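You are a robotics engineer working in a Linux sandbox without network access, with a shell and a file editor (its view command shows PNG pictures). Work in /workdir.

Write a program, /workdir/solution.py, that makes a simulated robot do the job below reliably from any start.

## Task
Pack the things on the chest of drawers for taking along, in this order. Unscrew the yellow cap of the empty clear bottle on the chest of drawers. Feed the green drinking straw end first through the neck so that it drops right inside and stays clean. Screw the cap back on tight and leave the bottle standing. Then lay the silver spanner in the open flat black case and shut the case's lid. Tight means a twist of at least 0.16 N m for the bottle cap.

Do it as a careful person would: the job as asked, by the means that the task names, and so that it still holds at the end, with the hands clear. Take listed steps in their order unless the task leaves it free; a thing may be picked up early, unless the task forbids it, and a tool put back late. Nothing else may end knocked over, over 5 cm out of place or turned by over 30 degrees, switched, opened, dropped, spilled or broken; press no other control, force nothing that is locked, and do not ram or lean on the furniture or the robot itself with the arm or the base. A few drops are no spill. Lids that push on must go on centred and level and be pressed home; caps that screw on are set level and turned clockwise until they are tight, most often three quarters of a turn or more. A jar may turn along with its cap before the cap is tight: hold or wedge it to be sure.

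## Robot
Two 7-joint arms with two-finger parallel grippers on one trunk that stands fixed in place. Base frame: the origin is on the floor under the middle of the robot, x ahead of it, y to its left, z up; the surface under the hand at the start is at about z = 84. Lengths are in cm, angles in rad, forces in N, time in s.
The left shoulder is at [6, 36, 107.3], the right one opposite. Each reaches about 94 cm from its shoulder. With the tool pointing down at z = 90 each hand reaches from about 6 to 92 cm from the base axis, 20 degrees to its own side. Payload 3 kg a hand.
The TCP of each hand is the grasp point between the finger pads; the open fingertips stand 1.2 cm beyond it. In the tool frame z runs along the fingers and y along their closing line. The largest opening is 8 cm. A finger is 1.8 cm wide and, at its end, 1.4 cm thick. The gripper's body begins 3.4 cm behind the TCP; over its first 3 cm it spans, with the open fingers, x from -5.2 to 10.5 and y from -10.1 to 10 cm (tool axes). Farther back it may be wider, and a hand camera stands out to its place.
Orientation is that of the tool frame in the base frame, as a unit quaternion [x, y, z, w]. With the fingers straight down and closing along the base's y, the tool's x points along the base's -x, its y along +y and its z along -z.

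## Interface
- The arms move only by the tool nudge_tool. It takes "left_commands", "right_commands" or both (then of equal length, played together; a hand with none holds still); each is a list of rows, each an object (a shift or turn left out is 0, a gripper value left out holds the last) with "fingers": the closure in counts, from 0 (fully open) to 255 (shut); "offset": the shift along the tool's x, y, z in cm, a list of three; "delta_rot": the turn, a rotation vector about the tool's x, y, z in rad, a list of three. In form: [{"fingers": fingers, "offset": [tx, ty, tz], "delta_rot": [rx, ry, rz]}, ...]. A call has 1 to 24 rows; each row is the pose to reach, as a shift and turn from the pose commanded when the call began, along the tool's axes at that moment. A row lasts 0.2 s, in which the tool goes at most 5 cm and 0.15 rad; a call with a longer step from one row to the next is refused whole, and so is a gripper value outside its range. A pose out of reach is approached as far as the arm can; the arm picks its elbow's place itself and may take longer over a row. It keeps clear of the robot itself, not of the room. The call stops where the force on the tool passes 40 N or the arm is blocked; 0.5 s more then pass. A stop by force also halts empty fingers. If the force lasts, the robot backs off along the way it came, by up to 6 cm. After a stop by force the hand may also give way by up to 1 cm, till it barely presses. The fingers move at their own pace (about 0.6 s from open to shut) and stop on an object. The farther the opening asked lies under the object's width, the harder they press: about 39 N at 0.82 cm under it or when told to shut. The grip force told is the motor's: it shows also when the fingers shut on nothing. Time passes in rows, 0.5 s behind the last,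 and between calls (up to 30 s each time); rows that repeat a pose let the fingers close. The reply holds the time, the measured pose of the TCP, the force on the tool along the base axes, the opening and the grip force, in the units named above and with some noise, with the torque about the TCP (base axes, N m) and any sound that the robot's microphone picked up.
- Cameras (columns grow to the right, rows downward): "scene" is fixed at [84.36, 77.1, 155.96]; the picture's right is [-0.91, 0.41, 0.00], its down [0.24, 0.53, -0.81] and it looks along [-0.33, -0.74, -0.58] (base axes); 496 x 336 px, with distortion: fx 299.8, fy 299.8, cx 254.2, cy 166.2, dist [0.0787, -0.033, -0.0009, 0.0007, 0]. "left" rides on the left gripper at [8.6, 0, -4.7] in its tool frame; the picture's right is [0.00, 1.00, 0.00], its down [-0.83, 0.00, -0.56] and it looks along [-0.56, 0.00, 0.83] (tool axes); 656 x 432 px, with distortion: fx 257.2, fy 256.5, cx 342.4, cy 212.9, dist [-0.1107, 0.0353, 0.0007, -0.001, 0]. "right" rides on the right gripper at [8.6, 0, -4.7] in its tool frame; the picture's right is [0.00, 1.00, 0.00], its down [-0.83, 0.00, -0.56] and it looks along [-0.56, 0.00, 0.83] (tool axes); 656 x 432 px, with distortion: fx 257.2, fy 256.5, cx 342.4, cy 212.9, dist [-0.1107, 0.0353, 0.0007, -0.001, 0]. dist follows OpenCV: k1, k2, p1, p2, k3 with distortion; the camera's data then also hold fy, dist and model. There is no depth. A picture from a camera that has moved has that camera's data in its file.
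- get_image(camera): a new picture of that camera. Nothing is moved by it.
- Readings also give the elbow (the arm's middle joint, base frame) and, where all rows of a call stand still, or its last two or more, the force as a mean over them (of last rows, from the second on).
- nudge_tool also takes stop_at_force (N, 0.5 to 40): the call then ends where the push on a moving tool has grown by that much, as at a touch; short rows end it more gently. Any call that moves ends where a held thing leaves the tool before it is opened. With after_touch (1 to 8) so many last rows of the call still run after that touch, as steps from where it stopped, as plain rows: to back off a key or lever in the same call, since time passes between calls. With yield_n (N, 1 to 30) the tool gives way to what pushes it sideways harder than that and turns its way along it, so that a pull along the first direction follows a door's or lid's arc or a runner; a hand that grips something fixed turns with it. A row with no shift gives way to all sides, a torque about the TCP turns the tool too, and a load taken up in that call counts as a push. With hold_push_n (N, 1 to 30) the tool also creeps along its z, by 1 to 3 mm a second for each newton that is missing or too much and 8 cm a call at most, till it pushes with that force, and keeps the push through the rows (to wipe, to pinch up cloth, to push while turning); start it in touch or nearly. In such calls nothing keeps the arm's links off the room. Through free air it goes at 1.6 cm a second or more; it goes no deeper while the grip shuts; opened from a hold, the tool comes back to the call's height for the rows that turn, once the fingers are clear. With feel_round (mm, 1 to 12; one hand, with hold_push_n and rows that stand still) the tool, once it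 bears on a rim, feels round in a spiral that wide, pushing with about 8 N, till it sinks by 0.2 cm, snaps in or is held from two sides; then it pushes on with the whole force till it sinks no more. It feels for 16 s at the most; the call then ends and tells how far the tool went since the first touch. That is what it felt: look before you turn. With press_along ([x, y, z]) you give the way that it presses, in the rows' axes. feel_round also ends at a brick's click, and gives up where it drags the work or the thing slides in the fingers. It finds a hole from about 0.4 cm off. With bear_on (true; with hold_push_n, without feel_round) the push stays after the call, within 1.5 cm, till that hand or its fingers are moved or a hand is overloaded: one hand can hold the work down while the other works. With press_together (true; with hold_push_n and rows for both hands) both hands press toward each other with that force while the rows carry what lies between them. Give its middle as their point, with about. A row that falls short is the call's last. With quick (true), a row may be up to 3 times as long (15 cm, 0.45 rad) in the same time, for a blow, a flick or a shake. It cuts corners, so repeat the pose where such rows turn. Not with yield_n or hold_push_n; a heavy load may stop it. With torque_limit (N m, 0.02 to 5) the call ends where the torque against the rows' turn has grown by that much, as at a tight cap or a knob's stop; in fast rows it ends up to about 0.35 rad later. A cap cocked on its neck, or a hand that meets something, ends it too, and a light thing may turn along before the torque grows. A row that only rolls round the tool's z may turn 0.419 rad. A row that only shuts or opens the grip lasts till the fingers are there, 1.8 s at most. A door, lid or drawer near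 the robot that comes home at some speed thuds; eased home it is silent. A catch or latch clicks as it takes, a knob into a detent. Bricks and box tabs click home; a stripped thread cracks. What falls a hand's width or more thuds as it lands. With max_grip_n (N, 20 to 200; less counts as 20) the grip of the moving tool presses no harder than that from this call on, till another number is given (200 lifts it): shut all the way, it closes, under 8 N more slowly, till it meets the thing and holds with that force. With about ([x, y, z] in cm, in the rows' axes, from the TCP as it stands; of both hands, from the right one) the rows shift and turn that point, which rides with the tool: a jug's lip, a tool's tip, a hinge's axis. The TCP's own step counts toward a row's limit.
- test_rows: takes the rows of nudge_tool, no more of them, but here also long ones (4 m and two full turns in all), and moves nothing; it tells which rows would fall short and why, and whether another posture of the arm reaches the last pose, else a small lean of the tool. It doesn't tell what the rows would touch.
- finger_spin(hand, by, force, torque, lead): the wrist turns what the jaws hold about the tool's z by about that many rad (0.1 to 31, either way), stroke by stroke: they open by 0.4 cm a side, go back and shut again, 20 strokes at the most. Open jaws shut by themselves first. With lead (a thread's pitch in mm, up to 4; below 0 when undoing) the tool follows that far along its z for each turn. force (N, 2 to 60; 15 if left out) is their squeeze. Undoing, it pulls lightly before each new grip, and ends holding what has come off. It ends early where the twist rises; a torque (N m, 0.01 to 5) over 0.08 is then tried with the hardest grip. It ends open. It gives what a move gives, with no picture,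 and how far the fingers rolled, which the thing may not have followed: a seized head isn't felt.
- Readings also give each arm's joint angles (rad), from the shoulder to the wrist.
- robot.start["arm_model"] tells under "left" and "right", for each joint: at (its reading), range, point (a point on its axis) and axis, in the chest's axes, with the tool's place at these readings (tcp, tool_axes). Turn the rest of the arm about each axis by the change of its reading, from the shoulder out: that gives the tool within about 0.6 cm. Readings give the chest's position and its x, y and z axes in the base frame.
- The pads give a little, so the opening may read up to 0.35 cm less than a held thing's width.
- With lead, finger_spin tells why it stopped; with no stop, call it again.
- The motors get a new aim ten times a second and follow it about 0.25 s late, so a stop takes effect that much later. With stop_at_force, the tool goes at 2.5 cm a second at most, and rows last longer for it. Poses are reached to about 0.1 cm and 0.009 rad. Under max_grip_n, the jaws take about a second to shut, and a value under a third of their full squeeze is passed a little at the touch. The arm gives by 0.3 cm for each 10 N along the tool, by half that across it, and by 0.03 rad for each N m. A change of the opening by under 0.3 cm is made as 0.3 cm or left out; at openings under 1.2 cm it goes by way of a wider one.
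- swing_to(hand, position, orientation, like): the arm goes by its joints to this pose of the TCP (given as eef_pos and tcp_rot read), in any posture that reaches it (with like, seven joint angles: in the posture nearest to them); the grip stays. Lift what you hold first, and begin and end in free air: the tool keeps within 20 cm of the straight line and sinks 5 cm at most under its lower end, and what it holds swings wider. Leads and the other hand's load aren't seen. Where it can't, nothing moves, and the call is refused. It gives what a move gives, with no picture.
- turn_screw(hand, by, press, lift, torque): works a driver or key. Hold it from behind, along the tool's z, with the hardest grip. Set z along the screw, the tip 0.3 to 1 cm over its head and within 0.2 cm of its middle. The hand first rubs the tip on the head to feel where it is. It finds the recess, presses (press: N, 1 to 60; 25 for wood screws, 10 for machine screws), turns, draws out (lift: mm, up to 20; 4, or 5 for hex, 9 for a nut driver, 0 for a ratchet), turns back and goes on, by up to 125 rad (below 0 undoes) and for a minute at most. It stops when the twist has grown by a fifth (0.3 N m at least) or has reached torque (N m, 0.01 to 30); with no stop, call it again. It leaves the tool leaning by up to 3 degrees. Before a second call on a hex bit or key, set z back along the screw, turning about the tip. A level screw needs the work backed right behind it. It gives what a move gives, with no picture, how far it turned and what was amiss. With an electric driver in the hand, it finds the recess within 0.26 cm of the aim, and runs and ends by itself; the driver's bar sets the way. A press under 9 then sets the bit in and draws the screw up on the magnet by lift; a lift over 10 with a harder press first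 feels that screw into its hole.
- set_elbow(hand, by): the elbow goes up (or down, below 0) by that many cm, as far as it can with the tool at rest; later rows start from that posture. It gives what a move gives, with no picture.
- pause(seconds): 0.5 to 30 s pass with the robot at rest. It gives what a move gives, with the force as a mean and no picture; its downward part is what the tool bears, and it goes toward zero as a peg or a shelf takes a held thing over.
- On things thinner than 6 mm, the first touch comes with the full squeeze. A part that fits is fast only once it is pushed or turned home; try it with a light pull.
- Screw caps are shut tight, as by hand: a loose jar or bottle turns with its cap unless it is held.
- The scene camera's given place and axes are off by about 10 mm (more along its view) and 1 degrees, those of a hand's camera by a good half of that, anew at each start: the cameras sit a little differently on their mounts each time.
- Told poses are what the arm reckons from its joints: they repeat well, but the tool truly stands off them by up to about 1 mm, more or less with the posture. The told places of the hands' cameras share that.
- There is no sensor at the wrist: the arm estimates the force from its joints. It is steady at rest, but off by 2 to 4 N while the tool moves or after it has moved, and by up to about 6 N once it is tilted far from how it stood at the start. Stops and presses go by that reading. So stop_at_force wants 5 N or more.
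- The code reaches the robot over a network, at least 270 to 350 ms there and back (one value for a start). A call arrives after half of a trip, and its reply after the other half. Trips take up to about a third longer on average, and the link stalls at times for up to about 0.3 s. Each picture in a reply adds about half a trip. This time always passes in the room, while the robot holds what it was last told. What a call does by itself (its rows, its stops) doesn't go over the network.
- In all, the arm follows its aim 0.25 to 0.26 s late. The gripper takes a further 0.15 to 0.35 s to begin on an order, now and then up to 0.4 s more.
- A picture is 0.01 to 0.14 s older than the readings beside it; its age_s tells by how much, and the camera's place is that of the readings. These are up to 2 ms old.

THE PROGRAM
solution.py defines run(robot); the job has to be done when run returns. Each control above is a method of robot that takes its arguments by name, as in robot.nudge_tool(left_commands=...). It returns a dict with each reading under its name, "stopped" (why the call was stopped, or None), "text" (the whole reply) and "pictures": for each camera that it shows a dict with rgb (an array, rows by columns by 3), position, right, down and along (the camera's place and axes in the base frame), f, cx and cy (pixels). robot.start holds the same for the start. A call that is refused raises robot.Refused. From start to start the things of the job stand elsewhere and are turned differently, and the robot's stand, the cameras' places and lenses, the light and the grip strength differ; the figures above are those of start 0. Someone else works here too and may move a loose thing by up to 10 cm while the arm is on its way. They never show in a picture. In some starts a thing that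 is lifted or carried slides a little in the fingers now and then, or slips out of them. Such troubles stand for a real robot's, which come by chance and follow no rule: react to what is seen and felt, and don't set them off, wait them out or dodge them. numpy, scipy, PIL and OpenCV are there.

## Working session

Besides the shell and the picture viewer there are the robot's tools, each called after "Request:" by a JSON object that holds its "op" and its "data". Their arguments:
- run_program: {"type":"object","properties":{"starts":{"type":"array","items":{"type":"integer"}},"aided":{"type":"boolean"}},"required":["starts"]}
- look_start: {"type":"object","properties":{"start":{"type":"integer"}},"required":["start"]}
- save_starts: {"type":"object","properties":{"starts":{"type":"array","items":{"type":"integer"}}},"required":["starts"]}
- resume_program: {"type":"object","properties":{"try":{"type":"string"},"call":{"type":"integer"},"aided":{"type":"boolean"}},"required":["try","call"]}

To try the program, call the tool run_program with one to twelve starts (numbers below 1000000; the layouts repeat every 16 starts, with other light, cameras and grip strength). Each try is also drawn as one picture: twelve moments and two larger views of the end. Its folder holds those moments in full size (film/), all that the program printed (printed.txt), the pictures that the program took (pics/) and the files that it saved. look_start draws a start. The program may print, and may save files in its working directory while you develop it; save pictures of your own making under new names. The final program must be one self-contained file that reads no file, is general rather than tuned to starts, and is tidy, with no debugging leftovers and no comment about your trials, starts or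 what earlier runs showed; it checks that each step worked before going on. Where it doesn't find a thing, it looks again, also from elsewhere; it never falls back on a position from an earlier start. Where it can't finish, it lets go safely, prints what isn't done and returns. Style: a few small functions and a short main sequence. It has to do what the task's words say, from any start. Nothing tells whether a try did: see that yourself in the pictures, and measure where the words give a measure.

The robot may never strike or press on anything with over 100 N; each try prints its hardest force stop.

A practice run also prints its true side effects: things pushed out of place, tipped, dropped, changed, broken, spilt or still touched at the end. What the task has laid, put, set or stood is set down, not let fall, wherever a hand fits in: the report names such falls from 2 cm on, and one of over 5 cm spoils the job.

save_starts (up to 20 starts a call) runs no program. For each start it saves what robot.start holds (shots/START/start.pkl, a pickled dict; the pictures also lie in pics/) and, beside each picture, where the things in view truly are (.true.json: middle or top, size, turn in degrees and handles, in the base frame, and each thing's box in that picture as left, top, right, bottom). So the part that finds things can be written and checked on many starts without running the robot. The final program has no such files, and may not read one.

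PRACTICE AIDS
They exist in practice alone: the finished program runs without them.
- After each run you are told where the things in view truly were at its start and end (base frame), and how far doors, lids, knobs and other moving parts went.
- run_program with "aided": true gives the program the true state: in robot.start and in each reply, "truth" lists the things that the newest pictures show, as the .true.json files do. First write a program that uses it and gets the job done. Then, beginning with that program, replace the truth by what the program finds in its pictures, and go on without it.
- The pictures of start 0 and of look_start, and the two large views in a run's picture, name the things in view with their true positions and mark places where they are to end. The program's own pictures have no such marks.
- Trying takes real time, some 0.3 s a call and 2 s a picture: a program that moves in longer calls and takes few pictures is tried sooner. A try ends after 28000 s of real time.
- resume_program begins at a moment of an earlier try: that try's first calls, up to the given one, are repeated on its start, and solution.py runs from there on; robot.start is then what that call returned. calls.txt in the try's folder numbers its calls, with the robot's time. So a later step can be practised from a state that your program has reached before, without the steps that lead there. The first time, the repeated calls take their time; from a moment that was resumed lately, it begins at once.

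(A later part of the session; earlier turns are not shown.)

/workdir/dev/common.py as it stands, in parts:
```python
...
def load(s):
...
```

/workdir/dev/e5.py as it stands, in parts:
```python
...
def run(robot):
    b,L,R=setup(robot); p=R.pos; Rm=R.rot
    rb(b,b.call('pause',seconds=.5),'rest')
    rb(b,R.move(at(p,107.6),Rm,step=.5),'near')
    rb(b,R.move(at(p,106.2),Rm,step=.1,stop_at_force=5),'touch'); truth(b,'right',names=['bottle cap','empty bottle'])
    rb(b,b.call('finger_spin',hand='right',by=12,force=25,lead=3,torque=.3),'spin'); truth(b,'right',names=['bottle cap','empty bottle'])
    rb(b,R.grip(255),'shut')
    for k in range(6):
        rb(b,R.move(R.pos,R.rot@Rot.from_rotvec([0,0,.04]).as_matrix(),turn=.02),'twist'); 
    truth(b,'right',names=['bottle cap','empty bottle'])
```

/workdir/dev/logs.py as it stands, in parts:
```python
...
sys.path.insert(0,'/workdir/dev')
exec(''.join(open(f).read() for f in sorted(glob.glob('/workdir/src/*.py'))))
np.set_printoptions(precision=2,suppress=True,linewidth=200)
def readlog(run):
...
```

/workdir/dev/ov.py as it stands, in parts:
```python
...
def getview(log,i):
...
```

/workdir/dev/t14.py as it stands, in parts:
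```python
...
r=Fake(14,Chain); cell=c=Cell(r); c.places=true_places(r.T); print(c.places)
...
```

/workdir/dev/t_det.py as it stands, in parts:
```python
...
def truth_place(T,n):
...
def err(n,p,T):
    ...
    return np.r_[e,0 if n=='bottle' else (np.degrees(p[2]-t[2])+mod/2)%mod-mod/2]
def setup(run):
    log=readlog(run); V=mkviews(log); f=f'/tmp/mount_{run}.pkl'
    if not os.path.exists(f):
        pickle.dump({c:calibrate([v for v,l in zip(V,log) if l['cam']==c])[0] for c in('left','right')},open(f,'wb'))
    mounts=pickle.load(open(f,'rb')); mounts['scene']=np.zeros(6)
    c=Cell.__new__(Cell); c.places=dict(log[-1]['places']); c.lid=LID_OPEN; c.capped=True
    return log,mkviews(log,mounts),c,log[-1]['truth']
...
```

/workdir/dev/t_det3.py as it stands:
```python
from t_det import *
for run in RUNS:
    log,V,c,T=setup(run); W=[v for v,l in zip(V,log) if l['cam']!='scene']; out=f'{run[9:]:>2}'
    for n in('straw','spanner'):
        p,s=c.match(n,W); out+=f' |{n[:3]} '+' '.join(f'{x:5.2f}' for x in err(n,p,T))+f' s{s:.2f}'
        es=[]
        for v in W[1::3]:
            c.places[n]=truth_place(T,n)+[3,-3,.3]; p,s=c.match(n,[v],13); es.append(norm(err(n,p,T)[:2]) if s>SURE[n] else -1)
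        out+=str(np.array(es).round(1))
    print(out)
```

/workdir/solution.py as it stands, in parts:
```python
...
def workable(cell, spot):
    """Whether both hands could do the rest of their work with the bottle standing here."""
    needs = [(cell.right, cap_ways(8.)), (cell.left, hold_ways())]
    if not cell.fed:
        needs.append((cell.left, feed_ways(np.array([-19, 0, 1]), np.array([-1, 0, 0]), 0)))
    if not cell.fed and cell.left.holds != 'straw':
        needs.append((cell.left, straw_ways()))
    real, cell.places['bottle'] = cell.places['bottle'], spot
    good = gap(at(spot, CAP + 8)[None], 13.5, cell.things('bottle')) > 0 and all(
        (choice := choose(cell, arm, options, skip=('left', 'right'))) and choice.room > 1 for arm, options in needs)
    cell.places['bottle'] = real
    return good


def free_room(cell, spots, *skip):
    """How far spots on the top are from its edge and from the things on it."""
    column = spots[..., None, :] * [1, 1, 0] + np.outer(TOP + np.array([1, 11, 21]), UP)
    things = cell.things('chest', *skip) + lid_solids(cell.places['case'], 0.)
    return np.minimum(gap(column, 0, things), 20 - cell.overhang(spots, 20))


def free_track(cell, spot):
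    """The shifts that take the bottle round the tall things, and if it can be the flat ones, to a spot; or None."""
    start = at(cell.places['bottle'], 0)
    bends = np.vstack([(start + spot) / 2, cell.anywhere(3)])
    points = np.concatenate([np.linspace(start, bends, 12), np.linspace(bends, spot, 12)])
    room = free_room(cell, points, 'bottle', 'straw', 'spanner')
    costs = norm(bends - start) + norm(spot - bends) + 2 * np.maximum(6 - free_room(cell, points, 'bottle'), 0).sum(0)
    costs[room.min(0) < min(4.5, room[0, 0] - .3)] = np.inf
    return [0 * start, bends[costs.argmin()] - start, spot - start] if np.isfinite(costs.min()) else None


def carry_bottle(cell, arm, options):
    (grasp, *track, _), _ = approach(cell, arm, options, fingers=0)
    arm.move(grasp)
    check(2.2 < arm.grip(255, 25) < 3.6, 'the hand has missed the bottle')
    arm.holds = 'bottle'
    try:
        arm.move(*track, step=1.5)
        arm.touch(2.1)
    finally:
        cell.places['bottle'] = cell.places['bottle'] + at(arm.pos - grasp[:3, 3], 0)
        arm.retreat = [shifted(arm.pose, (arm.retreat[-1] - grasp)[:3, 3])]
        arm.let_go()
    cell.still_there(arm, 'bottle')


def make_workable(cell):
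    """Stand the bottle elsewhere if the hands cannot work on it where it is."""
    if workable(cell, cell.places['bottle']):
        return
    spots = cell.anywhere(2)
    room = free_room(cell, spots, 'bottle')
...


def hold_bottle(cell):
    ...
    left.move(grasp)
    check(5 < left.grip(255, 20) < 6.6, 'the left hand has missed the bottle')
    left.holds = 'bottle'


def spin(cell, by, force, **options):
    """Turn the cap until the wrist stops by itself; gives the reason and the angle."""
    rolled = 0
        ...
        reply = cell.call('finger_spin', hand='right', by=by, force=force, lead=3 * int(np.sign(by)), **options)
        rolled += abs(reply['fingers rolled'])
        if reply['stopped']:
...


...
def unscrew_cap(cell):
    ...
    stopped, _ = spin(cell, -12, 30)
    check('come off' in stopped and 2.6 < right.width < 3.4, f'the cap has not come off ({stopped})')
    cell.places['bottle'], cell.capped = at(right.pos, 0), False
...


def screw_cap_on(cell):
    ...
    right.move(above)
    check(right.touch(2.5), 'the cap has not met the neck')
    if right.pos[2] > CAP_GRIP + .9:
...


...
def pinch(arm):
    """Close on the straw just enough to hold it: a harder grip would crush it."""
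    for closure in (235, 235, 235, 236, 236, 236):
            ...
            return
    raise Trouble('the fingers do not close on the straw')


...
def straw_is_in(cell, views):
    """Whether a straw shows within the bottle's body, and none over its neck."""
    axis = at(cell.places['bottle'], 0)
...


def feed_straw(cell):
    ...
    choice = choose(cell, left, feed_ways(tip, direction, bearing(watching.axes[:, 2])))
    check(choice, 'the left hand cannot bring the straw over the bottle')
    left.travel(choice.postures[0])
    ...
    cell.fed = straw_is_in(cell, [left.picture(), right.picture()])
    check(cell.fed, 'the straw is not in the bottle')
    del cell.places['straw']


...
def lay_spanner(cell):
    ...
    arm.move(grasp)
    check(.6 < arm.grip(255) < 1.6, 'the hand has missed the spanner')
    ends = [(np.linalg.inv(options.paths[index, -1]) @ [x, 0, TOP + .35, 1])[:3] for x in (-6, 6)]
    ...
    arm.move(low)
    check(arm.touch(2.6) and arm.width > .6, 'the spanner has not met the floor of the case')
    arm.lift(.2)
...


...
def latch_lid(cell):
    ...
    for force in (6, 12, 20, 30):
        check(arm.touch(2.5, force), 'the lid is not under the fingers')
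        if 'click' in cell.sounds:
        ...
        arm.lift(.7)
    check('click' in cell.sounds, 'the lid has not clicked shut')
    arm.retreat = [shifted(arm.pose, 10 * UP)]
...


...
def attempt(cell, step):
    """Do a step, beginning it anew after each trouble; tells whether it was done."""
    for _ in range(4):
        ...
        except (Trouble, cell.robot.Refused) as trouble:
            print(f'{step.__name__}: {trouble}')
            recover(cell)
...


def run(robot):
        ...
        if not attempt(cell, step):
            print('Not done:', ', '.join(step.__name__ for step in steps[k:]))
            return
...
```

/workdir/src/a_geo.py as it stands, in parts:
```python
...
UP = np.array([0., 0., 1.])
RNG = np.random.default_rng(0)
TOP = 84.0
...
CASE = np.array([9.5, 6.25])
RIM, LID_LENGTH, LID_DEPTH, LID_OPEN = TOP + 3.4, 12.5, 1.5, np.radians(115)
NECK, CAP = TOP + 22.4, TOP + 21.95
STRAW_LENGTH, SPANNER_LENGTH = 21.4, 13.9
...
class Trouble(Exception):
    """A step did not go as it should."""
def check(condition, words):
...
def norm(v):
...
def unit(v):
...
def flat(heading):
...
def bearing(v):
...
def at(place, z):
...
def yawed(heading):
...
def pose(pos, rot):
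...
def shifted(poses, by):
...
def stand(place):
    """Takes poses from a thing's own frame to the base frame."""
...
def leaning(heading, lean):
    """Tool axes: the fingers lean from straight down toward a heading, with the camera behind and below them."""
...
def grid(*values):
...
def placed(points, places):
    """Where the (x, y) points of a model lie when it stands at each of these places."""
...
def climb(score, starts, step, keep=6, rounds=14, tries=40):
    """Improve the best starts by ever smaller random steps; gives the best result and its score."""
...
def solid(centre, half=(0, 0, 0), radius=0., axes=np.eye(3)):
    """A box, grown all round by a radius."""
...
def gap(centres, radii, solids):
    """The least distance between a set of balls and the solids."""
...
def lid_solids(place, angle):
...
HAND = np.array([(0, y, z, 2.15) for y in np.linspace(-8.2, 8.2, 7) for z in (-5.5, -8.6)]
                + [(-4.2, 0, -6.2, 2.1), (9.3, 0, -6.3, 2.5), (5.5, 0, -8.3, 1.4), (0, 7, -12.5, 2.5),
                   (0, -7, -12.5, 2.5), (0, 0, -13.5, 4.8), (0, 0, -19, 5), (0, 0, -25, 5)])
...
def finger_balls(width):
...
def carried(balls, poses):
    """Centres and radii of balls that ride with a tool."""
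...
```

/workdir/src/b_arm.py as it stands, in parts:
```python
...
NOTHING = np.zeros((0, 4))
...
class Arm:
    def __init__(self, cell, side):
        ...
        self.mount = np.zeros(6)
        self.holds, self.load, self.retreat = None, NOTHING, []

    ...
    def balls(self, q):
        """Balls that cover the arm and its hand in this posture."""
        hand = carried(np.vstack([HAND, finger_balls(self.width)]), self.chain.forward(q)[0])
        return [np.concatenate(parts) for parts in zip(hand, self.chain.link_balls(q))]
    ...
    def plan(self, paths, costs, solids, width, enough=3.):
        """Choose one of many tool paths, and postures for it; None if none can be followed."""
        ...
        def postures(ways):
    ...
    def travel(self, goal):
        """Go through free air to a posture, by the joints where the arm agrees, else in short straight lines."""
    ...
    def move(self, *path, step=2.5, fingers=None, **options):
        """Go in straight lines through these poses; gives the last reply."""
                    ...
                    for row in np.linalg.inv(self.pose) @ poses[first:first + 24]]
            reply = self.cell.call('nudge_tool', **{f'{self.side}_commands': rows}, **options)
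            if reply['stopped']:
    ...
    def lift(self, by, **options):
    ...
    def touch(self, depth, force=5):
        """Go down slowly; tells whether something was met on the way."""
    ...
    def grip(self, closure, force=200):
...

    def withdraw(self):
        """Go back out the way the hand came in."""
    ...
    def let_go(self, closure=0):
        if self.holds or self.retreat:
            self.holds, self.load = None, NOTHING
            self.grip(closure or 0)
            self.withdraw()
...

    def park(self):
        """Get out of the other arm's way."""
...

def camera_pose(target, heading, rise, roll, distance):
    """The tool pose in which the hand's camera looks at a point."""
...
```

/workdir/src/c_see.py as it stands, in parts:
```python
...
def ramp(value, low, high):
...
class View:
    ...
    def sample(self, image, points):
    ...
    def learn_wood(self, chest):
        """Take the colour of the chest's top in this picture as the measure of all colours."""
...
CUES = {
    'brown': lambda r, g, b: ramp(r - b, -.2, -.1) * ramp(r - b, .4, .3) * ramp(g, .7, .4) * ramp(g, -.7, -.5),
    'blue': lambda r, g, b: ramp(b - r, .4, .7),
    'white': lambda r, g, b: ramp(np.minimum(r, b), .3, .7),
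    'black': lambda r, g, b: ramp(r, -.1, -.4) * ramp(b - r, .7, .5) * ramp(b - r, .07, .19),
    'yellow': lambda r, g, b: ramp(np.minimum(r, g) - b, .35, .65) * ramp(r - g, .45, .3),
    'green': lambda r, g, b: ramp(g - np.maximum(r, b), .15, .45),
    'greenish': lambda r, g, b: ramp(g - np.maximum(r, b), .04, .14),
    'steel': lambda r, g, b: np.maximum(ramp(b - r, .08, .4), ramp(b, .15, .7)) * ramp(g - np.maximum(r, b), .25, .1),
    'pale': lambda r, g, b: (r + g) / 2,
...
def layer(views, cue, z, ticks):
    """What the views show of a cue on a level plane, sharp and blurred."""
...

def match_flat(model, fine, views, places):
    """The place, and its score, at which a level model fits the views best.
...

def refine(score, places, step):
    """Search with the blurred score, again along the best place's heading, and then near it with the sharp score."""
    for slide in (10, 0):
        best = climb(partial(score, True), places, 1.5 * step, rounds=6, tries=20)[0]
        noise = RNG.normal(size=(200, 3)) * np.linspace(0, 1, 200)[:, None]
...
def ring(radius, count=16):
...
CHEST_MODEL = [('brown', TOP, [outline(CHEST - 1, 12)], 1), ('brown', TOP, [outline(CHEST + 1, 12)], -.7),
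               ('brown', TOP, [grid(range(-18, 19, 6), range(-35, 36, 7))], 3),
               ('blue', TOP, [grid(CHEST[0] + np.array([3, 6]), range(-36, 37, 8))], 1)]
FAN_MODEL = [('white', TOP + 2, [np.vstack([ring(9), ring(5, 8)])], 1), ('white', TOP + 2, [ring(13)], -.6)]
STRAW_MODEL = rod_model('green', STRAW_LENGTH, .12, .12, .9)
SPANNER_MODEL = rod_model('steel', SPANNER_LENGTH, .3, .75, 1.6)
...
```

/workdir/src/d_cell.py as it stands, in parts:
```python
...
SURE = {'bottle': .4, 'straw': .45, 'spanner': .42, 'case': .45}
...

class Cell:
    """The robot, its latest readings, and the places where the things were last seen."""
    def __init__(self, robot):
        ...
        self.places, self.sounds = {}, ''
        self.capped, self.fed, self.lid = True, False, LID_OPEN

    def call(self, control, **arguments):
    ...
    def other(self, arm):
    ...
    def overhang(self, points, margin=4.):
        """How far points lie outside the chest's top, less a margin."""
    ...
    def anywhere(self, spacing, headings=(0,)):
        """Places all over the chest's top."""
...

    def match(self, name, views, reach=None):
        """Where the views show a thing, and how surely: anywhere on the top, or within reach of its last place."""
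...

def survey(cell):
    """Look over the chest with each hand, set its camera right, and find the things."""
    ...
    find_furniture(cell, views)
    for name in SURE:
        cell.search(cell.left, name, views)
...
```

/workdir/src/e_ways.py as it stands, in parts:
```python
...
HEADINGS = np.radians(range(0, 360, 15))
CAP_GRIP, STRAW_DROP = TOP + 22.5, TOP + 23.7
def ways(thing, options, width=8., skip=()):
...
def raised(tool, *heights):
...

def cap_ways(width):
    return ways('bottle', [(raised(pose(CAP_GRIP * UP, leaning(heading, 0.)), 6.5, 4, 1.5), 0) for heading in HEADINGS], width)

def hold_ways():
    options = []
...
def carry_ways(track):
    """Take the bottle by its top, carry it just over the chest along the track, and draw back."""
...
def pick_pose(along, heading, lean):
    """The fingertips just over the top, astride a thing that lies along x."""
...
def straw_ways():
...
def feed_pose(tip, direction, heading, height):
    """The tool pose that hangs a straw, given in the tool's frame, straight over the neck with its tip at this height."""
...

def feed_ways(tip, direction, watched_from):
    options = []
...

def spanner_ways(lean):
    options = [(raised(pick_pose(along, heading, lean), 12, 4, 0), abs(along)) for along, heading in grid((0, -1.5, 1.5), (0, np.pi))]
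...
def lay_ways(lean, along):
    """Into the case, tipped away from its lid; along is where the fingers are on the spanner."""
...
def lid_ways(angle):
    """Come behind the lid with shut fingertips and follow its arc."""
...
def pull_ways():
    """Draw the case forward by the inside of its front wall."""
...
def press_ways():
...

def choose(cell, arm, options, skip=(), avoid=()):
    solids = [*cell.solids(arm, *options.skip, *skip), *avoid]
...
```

View /workdir/dev/s.png

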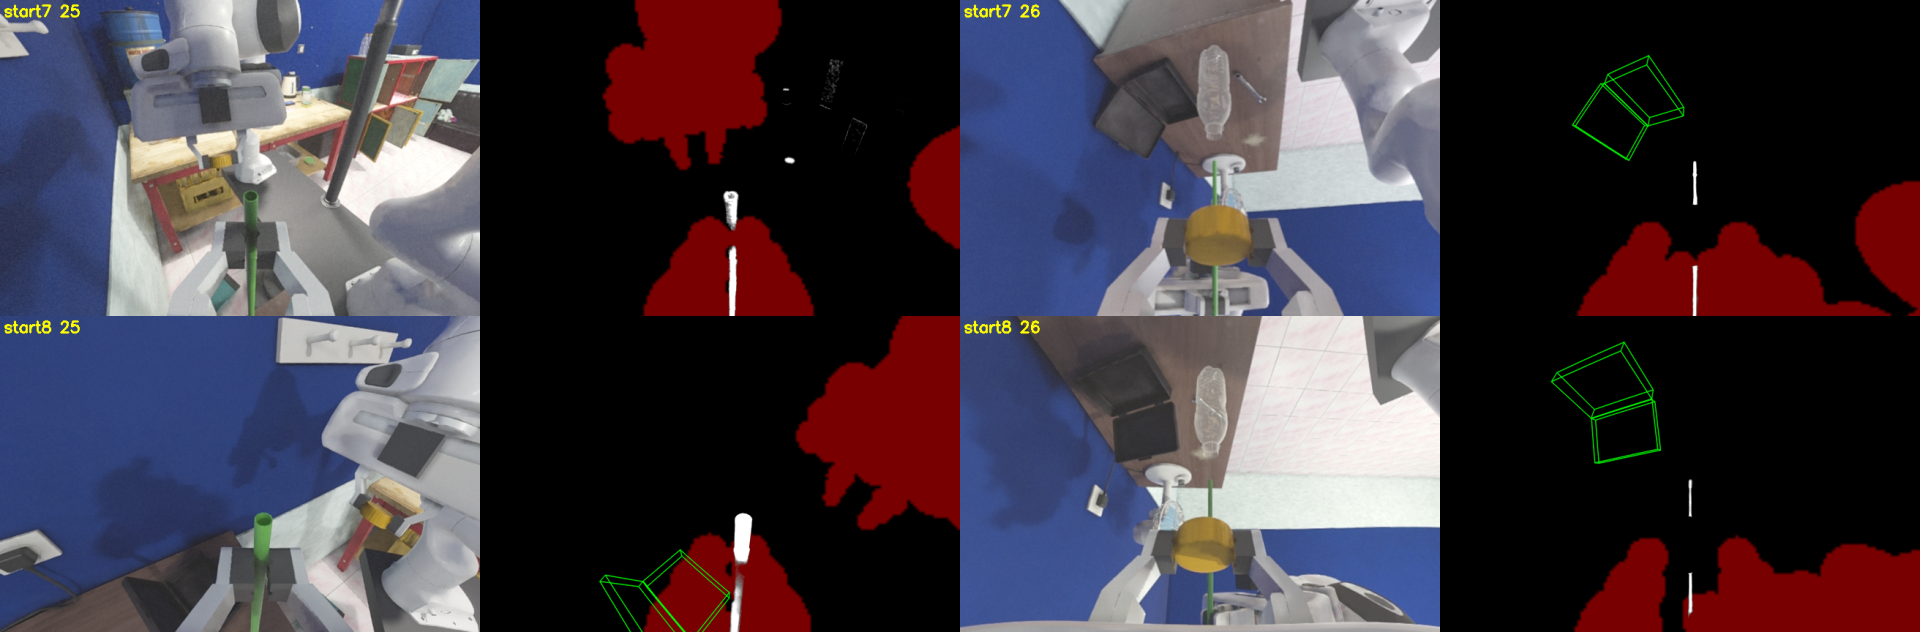

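```bash
cd /workdir && python - <<'E'
def sub(p,a,b,new):
    s=open(p).read(); i=s.index(a); j=s.index(b,i) if b else len(s); open(p,'w').write(s[:i]+new+s[j:])
def rep(p,a,b):
    s=open(p).read(); assert a in s,a; open(p,'w').write(s.replace(a,b))
A='src/b_arm.py'
rep(A,"self.holds, self.load, self.retreat = None, NOTHING, []","self.holds, self.load = None, NOTHING\n        self.opening, self.retreat = 8., []")
rep(A,'''"""Balls that cover the arm and its hand in this posture."""
        hand = carried(np.vstack([HAND, finger_balls(self.width)])''','''"""Balls that cover the arm, its hand and its load in this posture."""
        hand = carried(np.vstack([HAND, finger_balls(self.width), self.load])''')
sub(A,"    def withdraw(","    def park(",'''    def take(self, name, load):
        self.holds, self.load, self.retreat = name, load, []

    def withdraw(self):
        """Go back out the way the hand came in."""
        path, self.retreat = self.retreat, []
        if path:
            self.move(*path)

    def let_go(self):
        self.holds, self.load = None, NOTHING
        self.grip(closure_for(self.opening))
        self.withdraw()

    def picture(self):
        return self.cell.picture(self.side)

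    def look(self, target, sides=0., rise=1.1, roll=0., distance=36., avoid=()):
        """Bring the camera near one of these sides of a point, height angle, roll and distance; take a picture."""
        wishes = grid(bearing(self.shoulder - target) + np.resize(sides, 300), [rise], [roll], [distance])
        misses = RNG.normal(size=(300, 4)) * np.linspace(0, 2.5, 300)[:, None]
        paths = np.array([[camera_pose(target, *view)] for view in wishes + misses * [.4, .17, .4, distance / 10]])
        costs = 2.5 * norm(misses) + .5 * self.cell.overhang(paths[:, 0, :3, 3]) * bool(self.holds)
        choice = self.plan(paths, costs, [*self.cell.solids(self), *avoid], self.width, enough=4)
        check(choice, f'there is no place for the {self.side} camera')
        self.travel(choice.postures[0])
        return self.picture()

''')
rep(A,"def camera_pose(","def closure_for(width):\n    return round(255 * (1 - width / 8))\n\n\ndef camera_pose(")

C='src/c_see.py'
sub(C,"def match_flat(","def refine(",'''def flat_score(model, fine, views, places):
    """A function that scores a level model at places like these.

    A model is a list of (cue, height, groups of points, weight); of each, the group that shows the cue most counts.
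    """
    reach = max(norm(part[2][0]).max() for part in model) + 3
    low, high = places[:, :2].min(0) - reach, places[:, :2].max(0) + reach
    ticks = [np.arange(a, b, fine) for a, b in zip(low, high)]
    layers = {key: layer(views, *key, ticks) for key in {part[:2] for part in model}}

    def score(blurred, trial):
        def shown(image, points):
            return map_coordinates(image, np.moveaxis(placed(points, trial) - low, -1, 0) / fine, order=1, mode='nearest').mean(-1)

        return sum(weight * np.max([shown(layers[cue, z][blurred], points) for points in groups], 0)
                   for cue, z, groups, weight in model)

    return score


''')
rep(C,"""'steel': lambda r, g, b: np.maximum(ramp(b - r, .08, .4), ramp(b, .15, .7)) * ramp(g - np.maximum(r, b), .25, .1),""",
"""'steel': lambda r, g, b: (np.maximum(ramp(b - r, .08, .4), ramp(b, .15, .7)) * ramp(g - np.maximum(r, b), .25, .1)
                              * (1 - CUES['black'](r, g, b))),""")

D='src/d_cell.py'
sub(D,"SURE = ","class Cell",'''# How a thing is searched for: the least score that counts, the spacing and headings of the first tries, the later steps.
Kind = namedtuple('Kind', 'sure spacing headings step')
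KINDS = {'bottle': Kind(.33, .8, [0], (.3, .3, 0)), 'case': Kind(.45, 3, range(0, 360, 15), (.8, .8, .08)),
         'straw': Kind(.45, 1.2, range(0, 180, 9), (.45, .45, .04)), 'spanner': Kind(.42, 1.2, range(0, 180, 9), (.45, .45, .06))}
SURVEY = [(0, .75, 0, 38), (.8, .95, 0, 38), (0, 1.4, .8, 42), (0, 1.15, 0, 33), (0, 1.4, -.8, 42), (-.8, .95, 0, 38)]


''')
rep(D,"self.capped, self.fed, self.lid = True, False, LID_OPEN","self.capped, self.fed, self.lid = True, False, LID_OPEN\n        self.home = self.work_spot = None")
sub(D,"    def match(","def survey(",'''    def scorer(self, name, views, places):
        if name in ('straw', 'spanner'):
            return flat_score(STRAW_MODEL if name == 'straw' else SPANNER_MODEL, .15, views, places)
        return partial(case_score, views, self.lid) if name == 'case' else partial(bottle_score, views, self.capped)

    def search(self, arm, name, views=()):
        """Find a thing anywhere on the top, looking from one side after another until it is seen for sure."""
        views, kind = list(views), KINDS[name]
        places = self.anywhere(kind.spacing, np.radians(kind.headings))
        target = self.places.get(name, self.places['chest'])
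        for wish in [*SURVEY[::-1], None]:
            if len(views) > 2:
                place, score = refine(self.scorer(name, views, places), places, kind.step)
                if score > kind.sure:
                    self.places[name] = place
                    return
                target = self.places['chest']
            check(wish, f'the {name} is not to be seen')
            views.append(arm.look(at(target, TOP), *wish))

    def confirm(self, name, views):
        """Correct a thing's place by the views; False if they do not show it there, or show it better nearby."""
        last, kind = self.places[name], KINDS[name]
        places = self.anywhere(kind.spacing, np.radians(kind.headings))
        places = np.vstack([last, places[norm(places[:, :2] - last[:2]) < 13]])
        score = self.scorer(name, views, places)
        pull = {'bottle': .3, 'case': .06}.get(name, .02) * np.array([1, 1, 50])
        place, _ = climb(lambda trial: score(False, trial) - (trial - last) ** 2 @ pull,
                         last + kind.step * RNG.normal(size=(200, 3)), np.divide(kind.step, 2), keep=2, rounds=9)
        here, (rival, there) = score(False, place[None])[0], refine(score, places, kind.step)
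        if here < .6 * kind.sure or (there > max(here + .1, kind.sure) and norm(rival[:2] - place[:2]) > 1.5):
            return False
        self.places[name] = place
        return True

    def look_again(self, arm, name, views=None):
        """Make sure that a thing is still in its place, from other sides too if there is any doubt."""
        last, posture = self.places[name], arm.q
        if not self.confirm(name, views or [arm.picture()]):
            self.search(arm, name)
            change = self.places[name] - last
            check(norm(change[:2]) < 1.5 and abs(np.sin(change[2])) < .15, f'the {name} has moved')
            arm.travel(posture)


def find_furniture(cell, views):
    places = grid(range(10, 101, 4), range(-70, 71, 4), np.radians(range(-96, 97, 6)))
    chest, score = refine(flat_score(CHEST_MODEL, .5, views, places), places, (1.5, 1.5, .035))
    check(score > 2, 'the chest of drawers is not in view')
    for view in views:
        view.learn_wood(chest)
    cell.places.update(chest=chest, unseen=chest)
    places = cell.anywhere(2)
    cell.places['fan'] = at(refine(flat_score(FAN_MODEL, .5, views, places), places, (1.5, 1.5, 0))[0], chest[2])


''')
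rep(D,"for name in SURE:","for name in KINDS:")
rep(C,'''and then near it with the sharp score."""
''','''and then near it with the sharp score."""
    step = np.array(step)
''')

E='src/e_ways.py'
sub(E,"def cap_ways","def hold_ways",'''def cap_ways(holder=0.):
    """Straight down on the bottle, with the camera best across the heading of the hand that holds it."""
    return ways('bottle', [(raised(pose(CAP_GRIP * UP, leaning(heading, 0.)), 6.5, 4, 1.5), 3 * np.cos(heading - holder) ** 2)
                           for heading in HEADINGS])


''')
sub(E,"def feed_ways","def spanner_ways",'''def feed_ways(tip=(-19, 0, 1), direction=(-1, 0, 0), headings=HEADINGS):
    tools = [feed_pose(np.array(tip), np.array(direction), heading, NECK) for heading in headings]
    return ways('bottle', [(raised(tool, 4.5, -8, STRAW_DROP + 2 * abs(direction[2]) - tool[2, 3]), 0) for tool in tools], .6)


''')
sub(E,"def choose(",None,'''def choose(cell, arm, options, alone=False):
    """Plan one of the ways; alone leaves the other arm out of account."""
    solids = cell.solids(arm, *options.skip, *('left', 'right') * alone)
    return arm.plan(stand(cell.places[options.thing]) @ options.paths, options.costs, solids, options.width)


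def free_arm(cell, *needs):
    """An empty hand that can follow one of each of these ways, with the other arm parked; or None."""
    for arm in (cell.right, cell.left):
        if not arm.holds and all(choose(cell, arm, options, alone=True) for options in needs):
            cell.other(arm).park()
            return arm
    return None


def approach(cell, arm, options):
    """Go toward a thing, looking at it twice more on the way; gives the rest of the path."""
    choice = arm and (choose(cell, arm, options) or choose(cell, arm, options))
    check(choice, f'no hand can get at the {options.thing}')
    path = options.paths[choice.index]
    arm.travel(choice.postures[0])
    arm.opening = options.width
    for tool in path[:2]:
        arm.move(stand(cell.places[options.thing]) @ tool, fingers=None if arm.holds else closure_for(options.width))
        cell.look_again(arm, options.thing)
    path = stand(cell.places[options.thing]) @ path
    arm.retreat = [path[1], path[0]]
    return path[2:]
''')
E
cat > src/f_job.py <<'E'


# ---------------------------------------------------------------- standing the bottle within reach

def free_room(cell, spots, *skip):
    """How far spots on the top are from its edge and from the things on it."""
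    column = spots[..., None, :] * [1, 1, 0] + np.outer(TOP + np.array([1, 11, 21]), UP)
    things = cell.things('chest', *skip) + lid_solids(cell.places['case'], 0.)
    return np.minimum(gap(column, 0, things), 20 - cell.overhang(spots, 20))


def free_track(cell, spot):
    """The shifts that take the bottle round the tall things, and if it can be the flat ones, to a spot; or None."""
    start = at(cell.places['bottle'], 0)
    bends = np.vstack([(start + spot) / 2, cell.anywhere(3)])
    points = np.concatenate([np.linspace(start, bends, 12), np.linspace(bends, spot, 12)])
    room = free_room(cell, points, 'bottle', 'straw', 'spanner')
    costs = norm(bends - start) + norm(spot - bends) + 2 * np.maximum(6 - free_room(cell, points, 'bottle'), 0).sum(0)
    costs[room.min(0) < min(4.5, room[0, 0] - .3, room[-1, 0] - .3)] = np.inf
    return [0 * start, bends[costs.argmin()] - start, spot - start] if np.isfinite(costs.min()) else None


def carry_bottle(cell, spot):
    """Stand the bottle at a spot; False if no hand has a way there."""
    track = free_track(cell, spot)
    arm = track and free_arm(cell, carry_ways(track))
    if not arm:
        return False
    grasp, *path, _ = approach(cell, arm, carry_ways(track))
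    start, back = cell.places['bottle'], (arm.retreat[-1] - grasp)[:3, 3]
    arm.move(grasp)
    check(2.2 < arm.grip(255, 25) < 3.6, 'the hand has missed the bottle')
    arm.holds, cell.home = 'bottle', start if cell.home is None else cell.home
    try:
        arm.move(*path, step=1.5)
        arm.touch(2.1)
    finally:
        cell.places['bottle'] = at(start + arm.pos - grasp[:3, 3], 0)
        arm.retreat = [shifted(arm.pose, back)]
    arm.let_go()
    cell.look_again(arm, 'bottle')
    return True


def workable(cell, spot):
    """Whether both hands could do the rest of their work with the bottle standing here."""
    needs = [(cell.right, cap_ways()), (cell.left, hold_ways())]
    if not cell.fed:
        needs += [(cell.left, feed_ways()), (cell.left, straw_ways())][:1 if cell.left.holds == 'straw' else 2]
    real, cell.places['bottle'] = cell.places['bottle'], spot
    good = gap(at(spot, CAP + 8)[None], 13.5, cell.things('bottle')) > 0 and all(
        (choice := choose(cell, arm, options, alone=True)) and choice.room > 1 for arm, options in needs)
    cell.places['bottle'] = real
    return good


def make_workable(cell):
    """Stand the bottle elsewhere if the hands cannot work on it where it is."""
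    bottle = cell.places['bottle']
    if cell.work_spot is not None and norm(bottle - cell.work_spot) < 1.5:
        return
    if not workable(cell, bottle):
        spots = cell.anywhere(2)
        room = free_room(cell, spots, 'bottle')
        stretch = np.maximum(norm(spots - at(cell.right.shoulder, 0)) - 68, 0)
        costs = stretch - 1.5 * np.minimum(room, 10) + .15 * norm(spots - bottle) + RNG.uniform(0, 2, len(spots))
        spots = [spots[i] for i in np.argsort(costs) if room[i] > 5.5][:40]
        check(any(workable(cell, spot) and carry_bottle(cell, spot) for spot in spots), 'the bottle cannot be brought within reach')
    cell.work_spot = cell.places['bottle']


def put_bottle_back(cell):
    if cell.home is not None and norm(cell.places['bottle'] - cell.home) > 2.5:
        spots = cell.home + np.insert(np.vstack([(0, 0), ring(1.5, 8), ring(3, 8)]), 2, 0, axis=1)
        spots = spots[np.argsort(.2 * norm(spots - cell.home) - np.minimum(free_room(cell, spots, 'bottle'), 4.5))]
        check(any(carry_bottle(cell, spot) for spot in spots[:5]), 'the bottle cannot be put back')


# ---------------------------------------------------------------- the cap

def hold_bottle(cell):
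    """Hold the bottle from the side with the left hand; gives the hand's heading."""
    left = cell.left
    make_workable(cell)
    if not cell.right.holds or not choose(cell, left, hold_ways()):
        cell.right.park()
    left.move(*approach(cell, left, hold_ways()))
    check(5 < left.grip(255, 20) < 6.6, 'the left hand has missed the bottle')
    left.holds, across = 'bottle', left.pose[:3, 1]
    cell.places['bottle'] = at(cell.places['bottle'] + across * (at(left.pos - cell.places['bottle'], 0) @ across), 0)
    return bearing(left.pose[:3, 2])


def spin(cell, by, force, **options):
    """Turn the cap until the wrist stops by itself; gives the reason and the angle."""
    rolled = 0
    for more in (0, 15, 30):
        reply = cell.call('finger_spin', hand='right', by=by, force=force + more, lead=3 * int(np.sign(by)), **options)
        rolled += abs(reply['fingers rolled'])
        if reply['stopped']:
            break
    return str(reply['stopped']), rolled


def twist_off(cell):
    right = cell.right
    stopped, _ = spin(cell, -12, 30)
    check('come off' in stopped and 2.6 < right.width < 3.4, f'the cap has not come off ({stopped})')
    cell.capped = False
    right.take('cap', np.array([[0, 0, .6, 1.7]]))
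    right.lift(4.5)


def unscrew_cap(cell):
    if cell.capped:
        above, = approach(cell, cell.right, cap_ways(hold_bottle(cell)))
        cell.right.move(shifted(above, (CAP_GRIP - above[2, 3]) * UP))
        twist_off(cell)


def screw_cap_on(cell):
    right = cell.right
    right.move(*approach(cell, right, cap_ways(hold_bottle(cell))))
    check(right.touch(2.5), 'the cap has not met the neck')
    if right.pos[2] > CAP_GRIP + .9:
        cell.call('nudge_tool', right_commands=[{}] * 2, hold_push_n=6, feel_round=5)
    stopped, rolled = spin(cell, 12, 25, torque=.4)
    right.holds, right.load, cell.capped = None, NOTHING, True
    if not ('torque' in stopped and rolled > 3 and right.pos[2] < CAP_GRIP + .4):
        twist_off(cell)
        raise Trouble(f'the cap has not run home ({stopped})')
    right.let_go()
    cell.left.let_go()
    cell.look_again(right, 'bottle', [right.picture(), cell.left.picture()])


# ---------------------------------------------------------------- the straw

def take_rod(cell, arm, name, length, radius):
    """Note that the hand holds a long thing, with balls along it from its near end to its far end, and lift it."""
    to_tool = np.linalg.inv(arm.pose) @ stand(cell.places[name])
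    ends = sorted([(to_tool @ [x, 0, TOP + .35, 1])[:3] for x in (length / 2, -length / 2)], key=norm)
    arm.take(name, np.insert(np.linspace(*ends, 12), 3, radius, axis=1))
    arm.lift(8, step=1.5)


def pinch(arm):
    """Close on the straw just enough to hold it: a harder grip would crush it."""
    for closure in (235, 235, 235, 236, 236, 236):
        arm.grip(215)
        if arm.grip(closure) <= .62:
            return
    raise Trouble('the fingers do not close on the straw')


def sight_straw(arm, views, tip, direction):
    """The tip and direction, in the tool's frame, of a straw that two views show near the expected line."""
    rot, pos = arm.pose[:3, :3], arm.pos
    eyes, bundles = [(view.eye - pos) @ rot for view in views], [view.rays('green') @ rot for view in views]
    for tolerance in (5, 1.5, .7):
        normals = []
        for eye, rays in zip(eyes, bundles):
            across = np.cross(rays, direction)
            along = (np.cross(tip - eye, rays) * across).sum(1) / norm(across) ** 2
            near = (np.abs(unit(across) @ (eye - tip)) < tolerance) & (along > -STRAW_LENGTH) & (along < 4 + tolerance)
            check(near.sum() > 40, 'the straw is not to be seen in the hand')
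            normals.append(np.linalg.svd(rays[near], full_matrices=False)[2][2])
        line = unit(np.cross(*normals))
        tip = tip + np.percentile(along[near], 99.5) * direction
        direction = line * np.sign(line @ direction)
        tip = np.linalg.solve([*normals, direction], [*np.sum(np.multiply(normals, eyes), 1), direction @ tip])
    return tip, direction


def watch_neck(cell):
    """Set the right camera beside the neck, across the left hand's way; gives the headings that it can guide."""
    left, neck = cell.left, at(cell.places['bottle'], NECK + 3)
    plans = [choose(cell, left, options, alone=True) for options in (feed_ways(), straw_ways())]
    check(plans[0], 'the left hand cannot bring the straw over the bottle')
    avoid = [part for plan in plans if plan for q in plan.postures for part in left.solids(q)]
    sides = HEADINGS[plans[0].index] - bearing(cell.right.shoulder - neck) + np.array([1, -1]) * np.pi / 2
    view = cell.right.look(neck, sides, .5, 0, 30, [*avoid, solid(neck + 10 * UP, (0, 0, 18), 8)])
    return HEADINGS[np.abs(np.cos(HEADINGS - bearing(neck - view.eye))) < .6]


def straw_is_in(cell, views):
    """Whether a straw shows within the bottle's body, and none over its neck."""
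    axis = at(cell.places['bottle'], 0)
    inside = axis + grid(*[np.linspace(-2.6, 2.6, 21)] * 2, TOP + np.array([4, 7, 10, 13, 16])).reshape(-1, 5, 3)
    over = axis + grid(*[np.linspace(-1, 1, 9)] * 2, [NECK + 2.5])
    return (max(np.median(view.sample(view.cue('greenish'), inside).max(0)) for view in views) > .5
            and min(view.sample(view.cue('green'), over).max() for view in views) < .5)


def feed_straw(cell):
    left, right = cell.arms
    make_workable(cell)
    headings = watch_neck(cell)
    if left.holds == 'bottle':
        left.let_go()
        cell.look_again(left, 'bottle', [left.picture(), right.picture()])
    if not left.holds:
        left.move(*approach(cell, left, straw_ways()))
        pinch(left)
        take_rod(cell, left, 'straw', STRAW_LENGTH, .5)
    tip, direction = left.load[-1, :3], unit(left.load[-1, :3] - left.load[0, :3])
    choice = choose(cell, left, feed_ways(tip, direction, headings))
    check(choice, 'the left hand cannot bring the straw over the bottle')
    left.travel(choice.postures[0])
    for height in (NECK + 1.2, NECK - 2.5):
        views = [left.picture(), right.picture()]
        tip, direction = sight_straw(left, views, tip, direction)
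        cell.look_again(right, 'bottle', views[1:])
        left.move(stand(cell.places['bottle']) @ feed_pose(tip, direction, headings[choice.index], height), step=1)
        left.retreat = [shifted(left.pose, (NECK + 4.5 - height) * UP)]
    left.lift(STRAW_DROP + 2 * abs(direction[2]) - left.pos[2], step=1)
    left.opening, left.retreat = 3.3, [shifted(left.pose, 3 * UP), shifted(left.pose, 5 * UP - 8 * left.pose[:3, 2])]
    left.let_go()
    cell.fed = straw_is_in(cell, [left.picture(), right.picture()])
    check(cell.fed, 'the straw is not in the bottle')
    del cell.places['straw']


# ---------------------------------------------------------------- the spanner and the case

def pick_spanner(cell):
    for lean in (0, -.3, .3, -.6, .6):
        if arm := free_arm(cell, spanner_ways(lean), lay_ways(lean, 0)):
            break
    path = approach(cell, arm, spanner_ways(lean))
    arm.move(*path)
    check(.6 < arm.grip(255) < 1.6, 'the hand has missed the spanner')
    take_rod(cell, arm, 'spanner', SPANNER_LENGTH - 1.5, 1.1)
    return arm


def lay_spanner(cell):
    arm = next((arm for arm in cell.arms if arm.holds == 'spanner'), None) or pick_spanner(cell)
    middle, axis = arm.load[:, :3].mean(0), unit(arm.load[-1, :3] - arm.load[0, :3])
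    lean = np.arctan(axis[2] / axis[0])
    arm.move(*approach(cell, arm, lay_ways(-lean, middle[0])))
    check(arm.touch(2.6) and arm.width > .6, 'the spanner has not met the floor of the case')
    cell.places['spanner'] = at(arm.pos + arm.pose[:3, :3] @ middle, bearing(arm.pose[:3, :3] @ axis))
    arm.lift(.2)
    arm.let_go()
    cell.look_again(arm, 'spanner')
    ends = placed(grid((-6.5, 6.5), [0]), cell.places['spanner']) - cell.places['case'][:2]
    check((np.abs(ends @ yawed(cell.places['case'][2])[:2, :2]) < CASE).all(), 'the spanner is not in the case')
    del cell.places['spanner']


def pull_case(cell):
    """Make room for the fingers behind the lid."""
    arm = free_arm(cell, pull_ways())
    *path, up = approach(cell, arm, pull_ways())
    arm.move(*path, step=1)
    cell.places['case'] = cell.places['case'] - 3.7 * yawed(cell.places['case'][2])[:, 1]
    arm.retreat = [up, shifted(up, 7 * UP)]
    arm.withdraw()
    cell.look_again(arm, 'case')


def lower_lid(cell):
    options = lid_ways(cell.lid)
    if not free_arm(cell, options):
        pull_case(cell)
    arm = free_arm(cell, options)
    path = approach(cell, arm, options)
    cell.sounds = ''
    arm.move(*path, step=1)
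    arm.retreat, cell.lid = [], .04
    arm.lift(6)


def shut_lid(cell):
    if cell.lid > .3:
        lower_lid(cell)
    arm = free_arm(cell, press_ways())
    approach(cell, arm, press_ways())
    arm.lift(-2.5)
    for force in (8, 16, 25, 33):
        check(arm.touch(2.5, force), 'the lid is not under the fingers')
        if 'click' in cell.sounds:
            break
        arm.lift(.7)
    check('click' in cell.sounds, 'the lid has not clicked shut')
    arm.withdraw()


# ---------------------------------------------------------------- the job

def recover(cell):
    """After a trouble: draw the hands back, and look for whatever has left them."""
    for arm in (cell.right, cell.left):
        name = arm.holds
        if name in ('cap', 'spanner') and arm.width < .4:
            arm.let_go()
            cell.search(arm, name)
        elif arm.retreat and name in (None, 'bottle'):
            arm.let_go()
        else:
            arm.withdraw()


def attempt(cell, step):
    """Do a step, beginning it anew after each trouble; tells whether it was done."""
    for again in range(5):
        try:
            if again:
                recover(cell)
            step(cell)
            return True
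        except (Trouble, cell.robot.Refused) as trouble:
            print(f'{step.__name__}: {trouble}')
    return False


def run(robot):
    cell = Cell(robot)
    steps = [survey, unscrew_cap, feed_straw, screw_cap_on, put_bottle_back, lay_spanner, shut_lid]
    for k, step in enumerate(steps):
        if not attempt(cell, step):
            print('Not done:', ', '.join(step.__name__ for step in steps[k:]))
            return
    print('Done.')
E
cd dev; cat > t_lean.py <<'E'
from logs import *
for lean in(0,.3,-.6):
  for heading in (0,np.pi):
    for along in (0,1.5):
        M=pick_pose(along,heading,lean); ends=np.array([(np.linalg.inv(M)@[x,0,TOP+.35,1])[:3] for x in(6,-6)]); ax=unit(ends[1]-ends[0]); mid=ends.mean(0)
        l=-np.arctan(ax[2]/ax[0]); W=lay_ways(l,mid[0]); P=W.paths[[4,len(W.paths)//2+4],-1]
        print(lean,round(heading),along,round(l,2),[[(p@[*e,1])[:3].round(1).tolist() for e in ends] for p in P])
E
python t_lean.py | cut -c1-150
```

```text
0 0 0 -0.0 [[[5.0, -1.3, 86.1], [-7.0, -1.3, 86.1]], [[-7.0, -1.3, 86.1], [5.0, -1.3, 86.1]]]
0 0 1.5 -0.0 [[[5.0, -1.3, 86.1], [-7.0, -1.3, 86.1]], [[-7.0, -1.3, 86.1], [5.0, -1.3, 86.1]]]
0 3 0 0.0 [[[-7.0, -1.3, 86.1], [5.0, -1.3, 86.1]], [[5.0, -1.3, 86.1], [-7.0, -1.3, 86.1]]]
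0 3 1.5 0.0 [[[-7.0, -1.3, 86.1], [5.0, -1.3, 86.1]], [[5.0, -1.3, 86.1], [-7.0, -1.3, 86.1]]]
0.3 0 0 0.3 [[[5.0, -1.3, 86.1], [-7.0, -1.3, 86.1]], [[-7.0, -1.3, 86.1], [5.0, -1.3, 86.1]]]
0.3 0 1.5 0.3 [[[4.9, -1.3, 86.1], [-7.1, -1.3, 86.1]], [[-6.9, -1.3, 86.1], [5.1, -1.3, 86.1]]]
0.3 3 0 0.3 [[[-7.0, -1.3, 86.1], [5.0, -1.3, 86.1]], [[5.0, -1.3, 86.1], [-7.0, -1.3, 86.1]]]
0.3 3 1.5 0.3 [[[-6.9, -1.3, 86.1], [5.1, -1.3, 86.1]], [[4.9, -1.3, 86.1], [-7.1, -1.3, 86.1]]]
-0.6 0 0 -0.6 [[[4.9, -1.3, 86.1], [-7.1, -1.3, 86.1]], [[-6.9, -1.3, 86.1], [5.1, -1.3, 86.1]]]
-0.6 0 1.5 -0.6 [[[4.6, -1.3, 86.1], [-7.4, -1.3, 86.1]], [[-6.6, -1.3, 86.1], [5.4, -1.3, 86.1]]]
-0.6 3 0 -0.6 [[[-7.1, -1.3, 86.1], [4.9, -1.3, 86.1]], [[5.1, -1.3, 86.1], [-6.9, -1.3, 86.1]]]
-0.6 3 1.5 -0.6 [[[-6.9, -1.3, 86.1], [5.1, -1.3, 86.1]], [[4.9, -1.3, 86.1], [-7.1, -1.3, 86.1]]]
```

```bash
cd /workdir/dev; cat > t_conf.py <<'E'
from ov import *
def thing_of(l):
    t=l['tag']; r=l['read']
    if 'search' in t or 'survey' in t or 'watch' in t or not t: return None
    if 'pick_stra' in t: return 'straw'
    if 'lay_sp' in t: return 'case' if min(r['right_width'],r['left_width'])<1.2 else 'spanner'
    if 'pick_sp' in t: return 'spanner'
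    if 'lid' in t or 'pull' in t: return 'case'
    if t.startswith('feed') and l['cam']=='left': return None
    if 'feed_st' in t and 'approach' in t and r['left_width']<3: return 'straw'
    return 'bottle'
for run in sys.argv[1:]:
    log=readlog(run); out={}
    for i,l in enumerate(log):
        n=thing_of(l)
        if not n or i<15: continue
        v=getview(log,i); c=Cell.__new__(Cell); c.places=dict(l['places']); c.lid=l['lid']; T=l['truth']
        t=truth_place(T,n); c.capped=norm(np.array(T['bottle cap']['centre'])-at(truth_place(T,'bottle'),106))<.7
        c.places[n]=t+[.15,-.15,0]; ok=c.confirm(n,[v]); e=norm(err(n,c.places[n],T)[:2]); s=c.scorer(n,[v],c.places[n][None])(False,c.places[n][None])[0]
        miss=0
        for a in (0,1.57,3.14,4.71):
            c.places[n]=t+3*flat(a+t[2]); miss+=c.confirm(n,[v]) and norm(err(n,c.places[n],T)[:2])>1
        out.setdefault(n,[]).append(f"{i}:{e:.2f}/{s:.2f}"+('' if ok else '!')+'m'*miss)
    for n,x in out.items(): print(run[4:],n,' '.join(x))
E
for r in 0 7 8; do python t_conf.py 016_start$r > /tmp/conf$r.txt 2>&1 & done; python t_det3.py | cut -d'|' -f1,3 | head -15; wait; cat /tmp/conf?.txt; nproc
```

```text
start0 bottle 15:0.26/0.60 16:0.26/0.55 17:0.29/0.42 18:0.27/0.38 20:0.11/0.56 21:0.09/0.63 22:0.10/0.63 26:0.21/0.08! 37:0.11/0.53 39:0.11/0.53 41:0.09/0.53 42:0.09/0.70 43:0.20/0.65 44:0.39/0.32 45:0.47/0.38
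start0 straw 23:0.12/0.96 24:0.09/0.93 30:0.21/0.00! 34:0.16/0.95 35:0.05/0.88
start0 spanner 46:0.19/0.68 47:0.20/0.49mm 51:0.17/0.65m 52:0.20/0.33m 55:0.18/0.63 56:0.21/0.07! 59:0.19/0.73
start0 case 48:0.47/0.76 49:0.13/0.58 53:0.10/0.74 57:0.79/0.68 58:0.53/0.64mmm 60:0.31/0.72mm 61:0.10/0.67mmm 62:0.15/0.68 63:0.49/0.74
start7 bottle 15:0.06/0.68 16:0.11/0.71 17:0.16/0.67 18:0.10/0.58 19:0.18/0.56 20:0.10/0.29 21:0.07/0.39 26:0.22/0.52 28:0.20/0.52 30:0.21/0.52
start7 straw 23:0.19/0.94m 24:0.32/0.88m 32:0.21/0.00! 40:0.21/0.01! 48:0.21/0.01!
start8 bottle 15:0.10/0.65 16:0.08/0.55 17:0.09/0.65 18:0.13/0.53 19:0.11/0.51 20:0.03/0.49 21:0.07/0.51 26:0.12/0.49 28:0.15/0.49 30:0.12/0.49 31:0.14/0.66 32:0.17/0.67 33:0.22/0.36 34:0.25/0.37
start8 straw 23:0.49/0.96m 24:0.56/0.88m
start8 spanner 35:0.32/0.72 36:0.31/0.57m 39:0.28/0.80
start8 case 37:0.34/0.66m 38:0.21/0.24!mm 40:0.32/0.74m 42:0.17/0.76 43:0.17/0.73m 44:0.18/0.42mm 46:0.28/0.64 48:0.22/0.62m 49:0.53/0.60m 51:0.27/0.67m 52:0.51/0.56m
2Traceback (most recent call last):
  File "/workdir/dev/t_det3.py", line 5, in <module>
    p,s=c.match(n,W); out+=f' |{n[:3]} '+' '.join(f'{x:5.2f}' for x in err(n,p,T))+f' s{s:.2f}'
        ^^^^^^^
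AttributeError: 'Cell' object has no attribute 'match'
```

```bash
cd /workdir && python - <<'E'
exec(open('/dev/stdin').read()) if 0 else None
p='src/d_cell.py'; s=open(p).read()
s=s.replace("there > max(here + .1, kind.sure)","there > max(here + .05, kind.sure)")
open(p,'w').write(s)
p='dev/t_det.py'; s=open(p).read()
s=s.replace("def setup(run):","""def _match(c,n,views,reach=None):
    k=KINDS[n]; P=c.anywhere(k.spacing,np.radians(k.headings))
    if reach is not None: P=np.vstack([c.places[n],P[norm(P[:,:2]-c.places[n][:2])<reach]])
    return refine(c.scorer(n,views,P),P,k.step)
Cell.match=_match; SURE={n:k.sure for n,k in KINDS.items()}
def setup(run):""")
open(p,'w').write(s)
E
cat > dev/ed.py <<'E'
import os; os.chdir('/workdir/src')
A,B,C,D,E,F='a_geo.py b_arm.py c_see.py d_cell.py e_ways.py f_job.py'.split()
def sub(p,a,b,new):
    s=open(p).read(); i=s.index(a); j=s.index(b,i) if b else len(s); open(p,'w').write(s[:i]+new+s[j:])
def rep(p,a,b):
    s=open(p).read(); assert a in s,a; open(p,'w').write(s.replace(a,b))
E
dev/build.sh dev/dbg.py; cd dev; python t_det3.py | cut -d'|' -f3
```

```text
1309 solution.py
spa -0.22 -0.01  0.35 s0.71[0.  0.2 0.2 0.4 0.6]
spa -0.26 -0.07 -0.50 s0.66[0.3 0.6 0.2 0.  0.1]
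spa -0.29  0.09 -1.26 s0.51[0.3 0.3 1.  0.2 0.4]
spa -0.05 -0.07  0.40 s0.66[0.2 0.1 0.1 0.1 0.2]
spa -0.08  0.16  0.62 s0.73[0.2 0.2 0.2 0.2 0. ]
spa -0.03 -0.02  0.39 s0.67[0.  0.1 0.1 0.1 0.3]
spa -0.05  0.09 -0.03 s0.71[0.  0.1 0.  0.2 0.5]
spa -0.33  0.05 -0.19 s0.66[0.4 0.1 0.2 0.2 0.5]
spa -0.25 -0.04  0.78 s0.58[ 0.3  0.4  0.2  8.1 -1. ]
spa -0.10  0.04 -0.25 s0.52[0.2 0.1 0.2 0.2 0.4]
spa -0.04  0.12  0.94 s0.68[0.3 0.3 0.2 0.  0.4]
spa -0.15  0.28  0.73 s0.72[0.4 0.3 0.1 0.4 0.9]
spa -0.12 -0.10  0.59 s0.70[0.3 0.1 0.3 0.1 0.2]
spa -0.11 -0.10 -0.16 s0.68[0.  0.2 0.1 0.2 0.3]
spa  1.11 -0.11 -3.28 s0.52[1.  1.  1.2 0.1 0.2]
```

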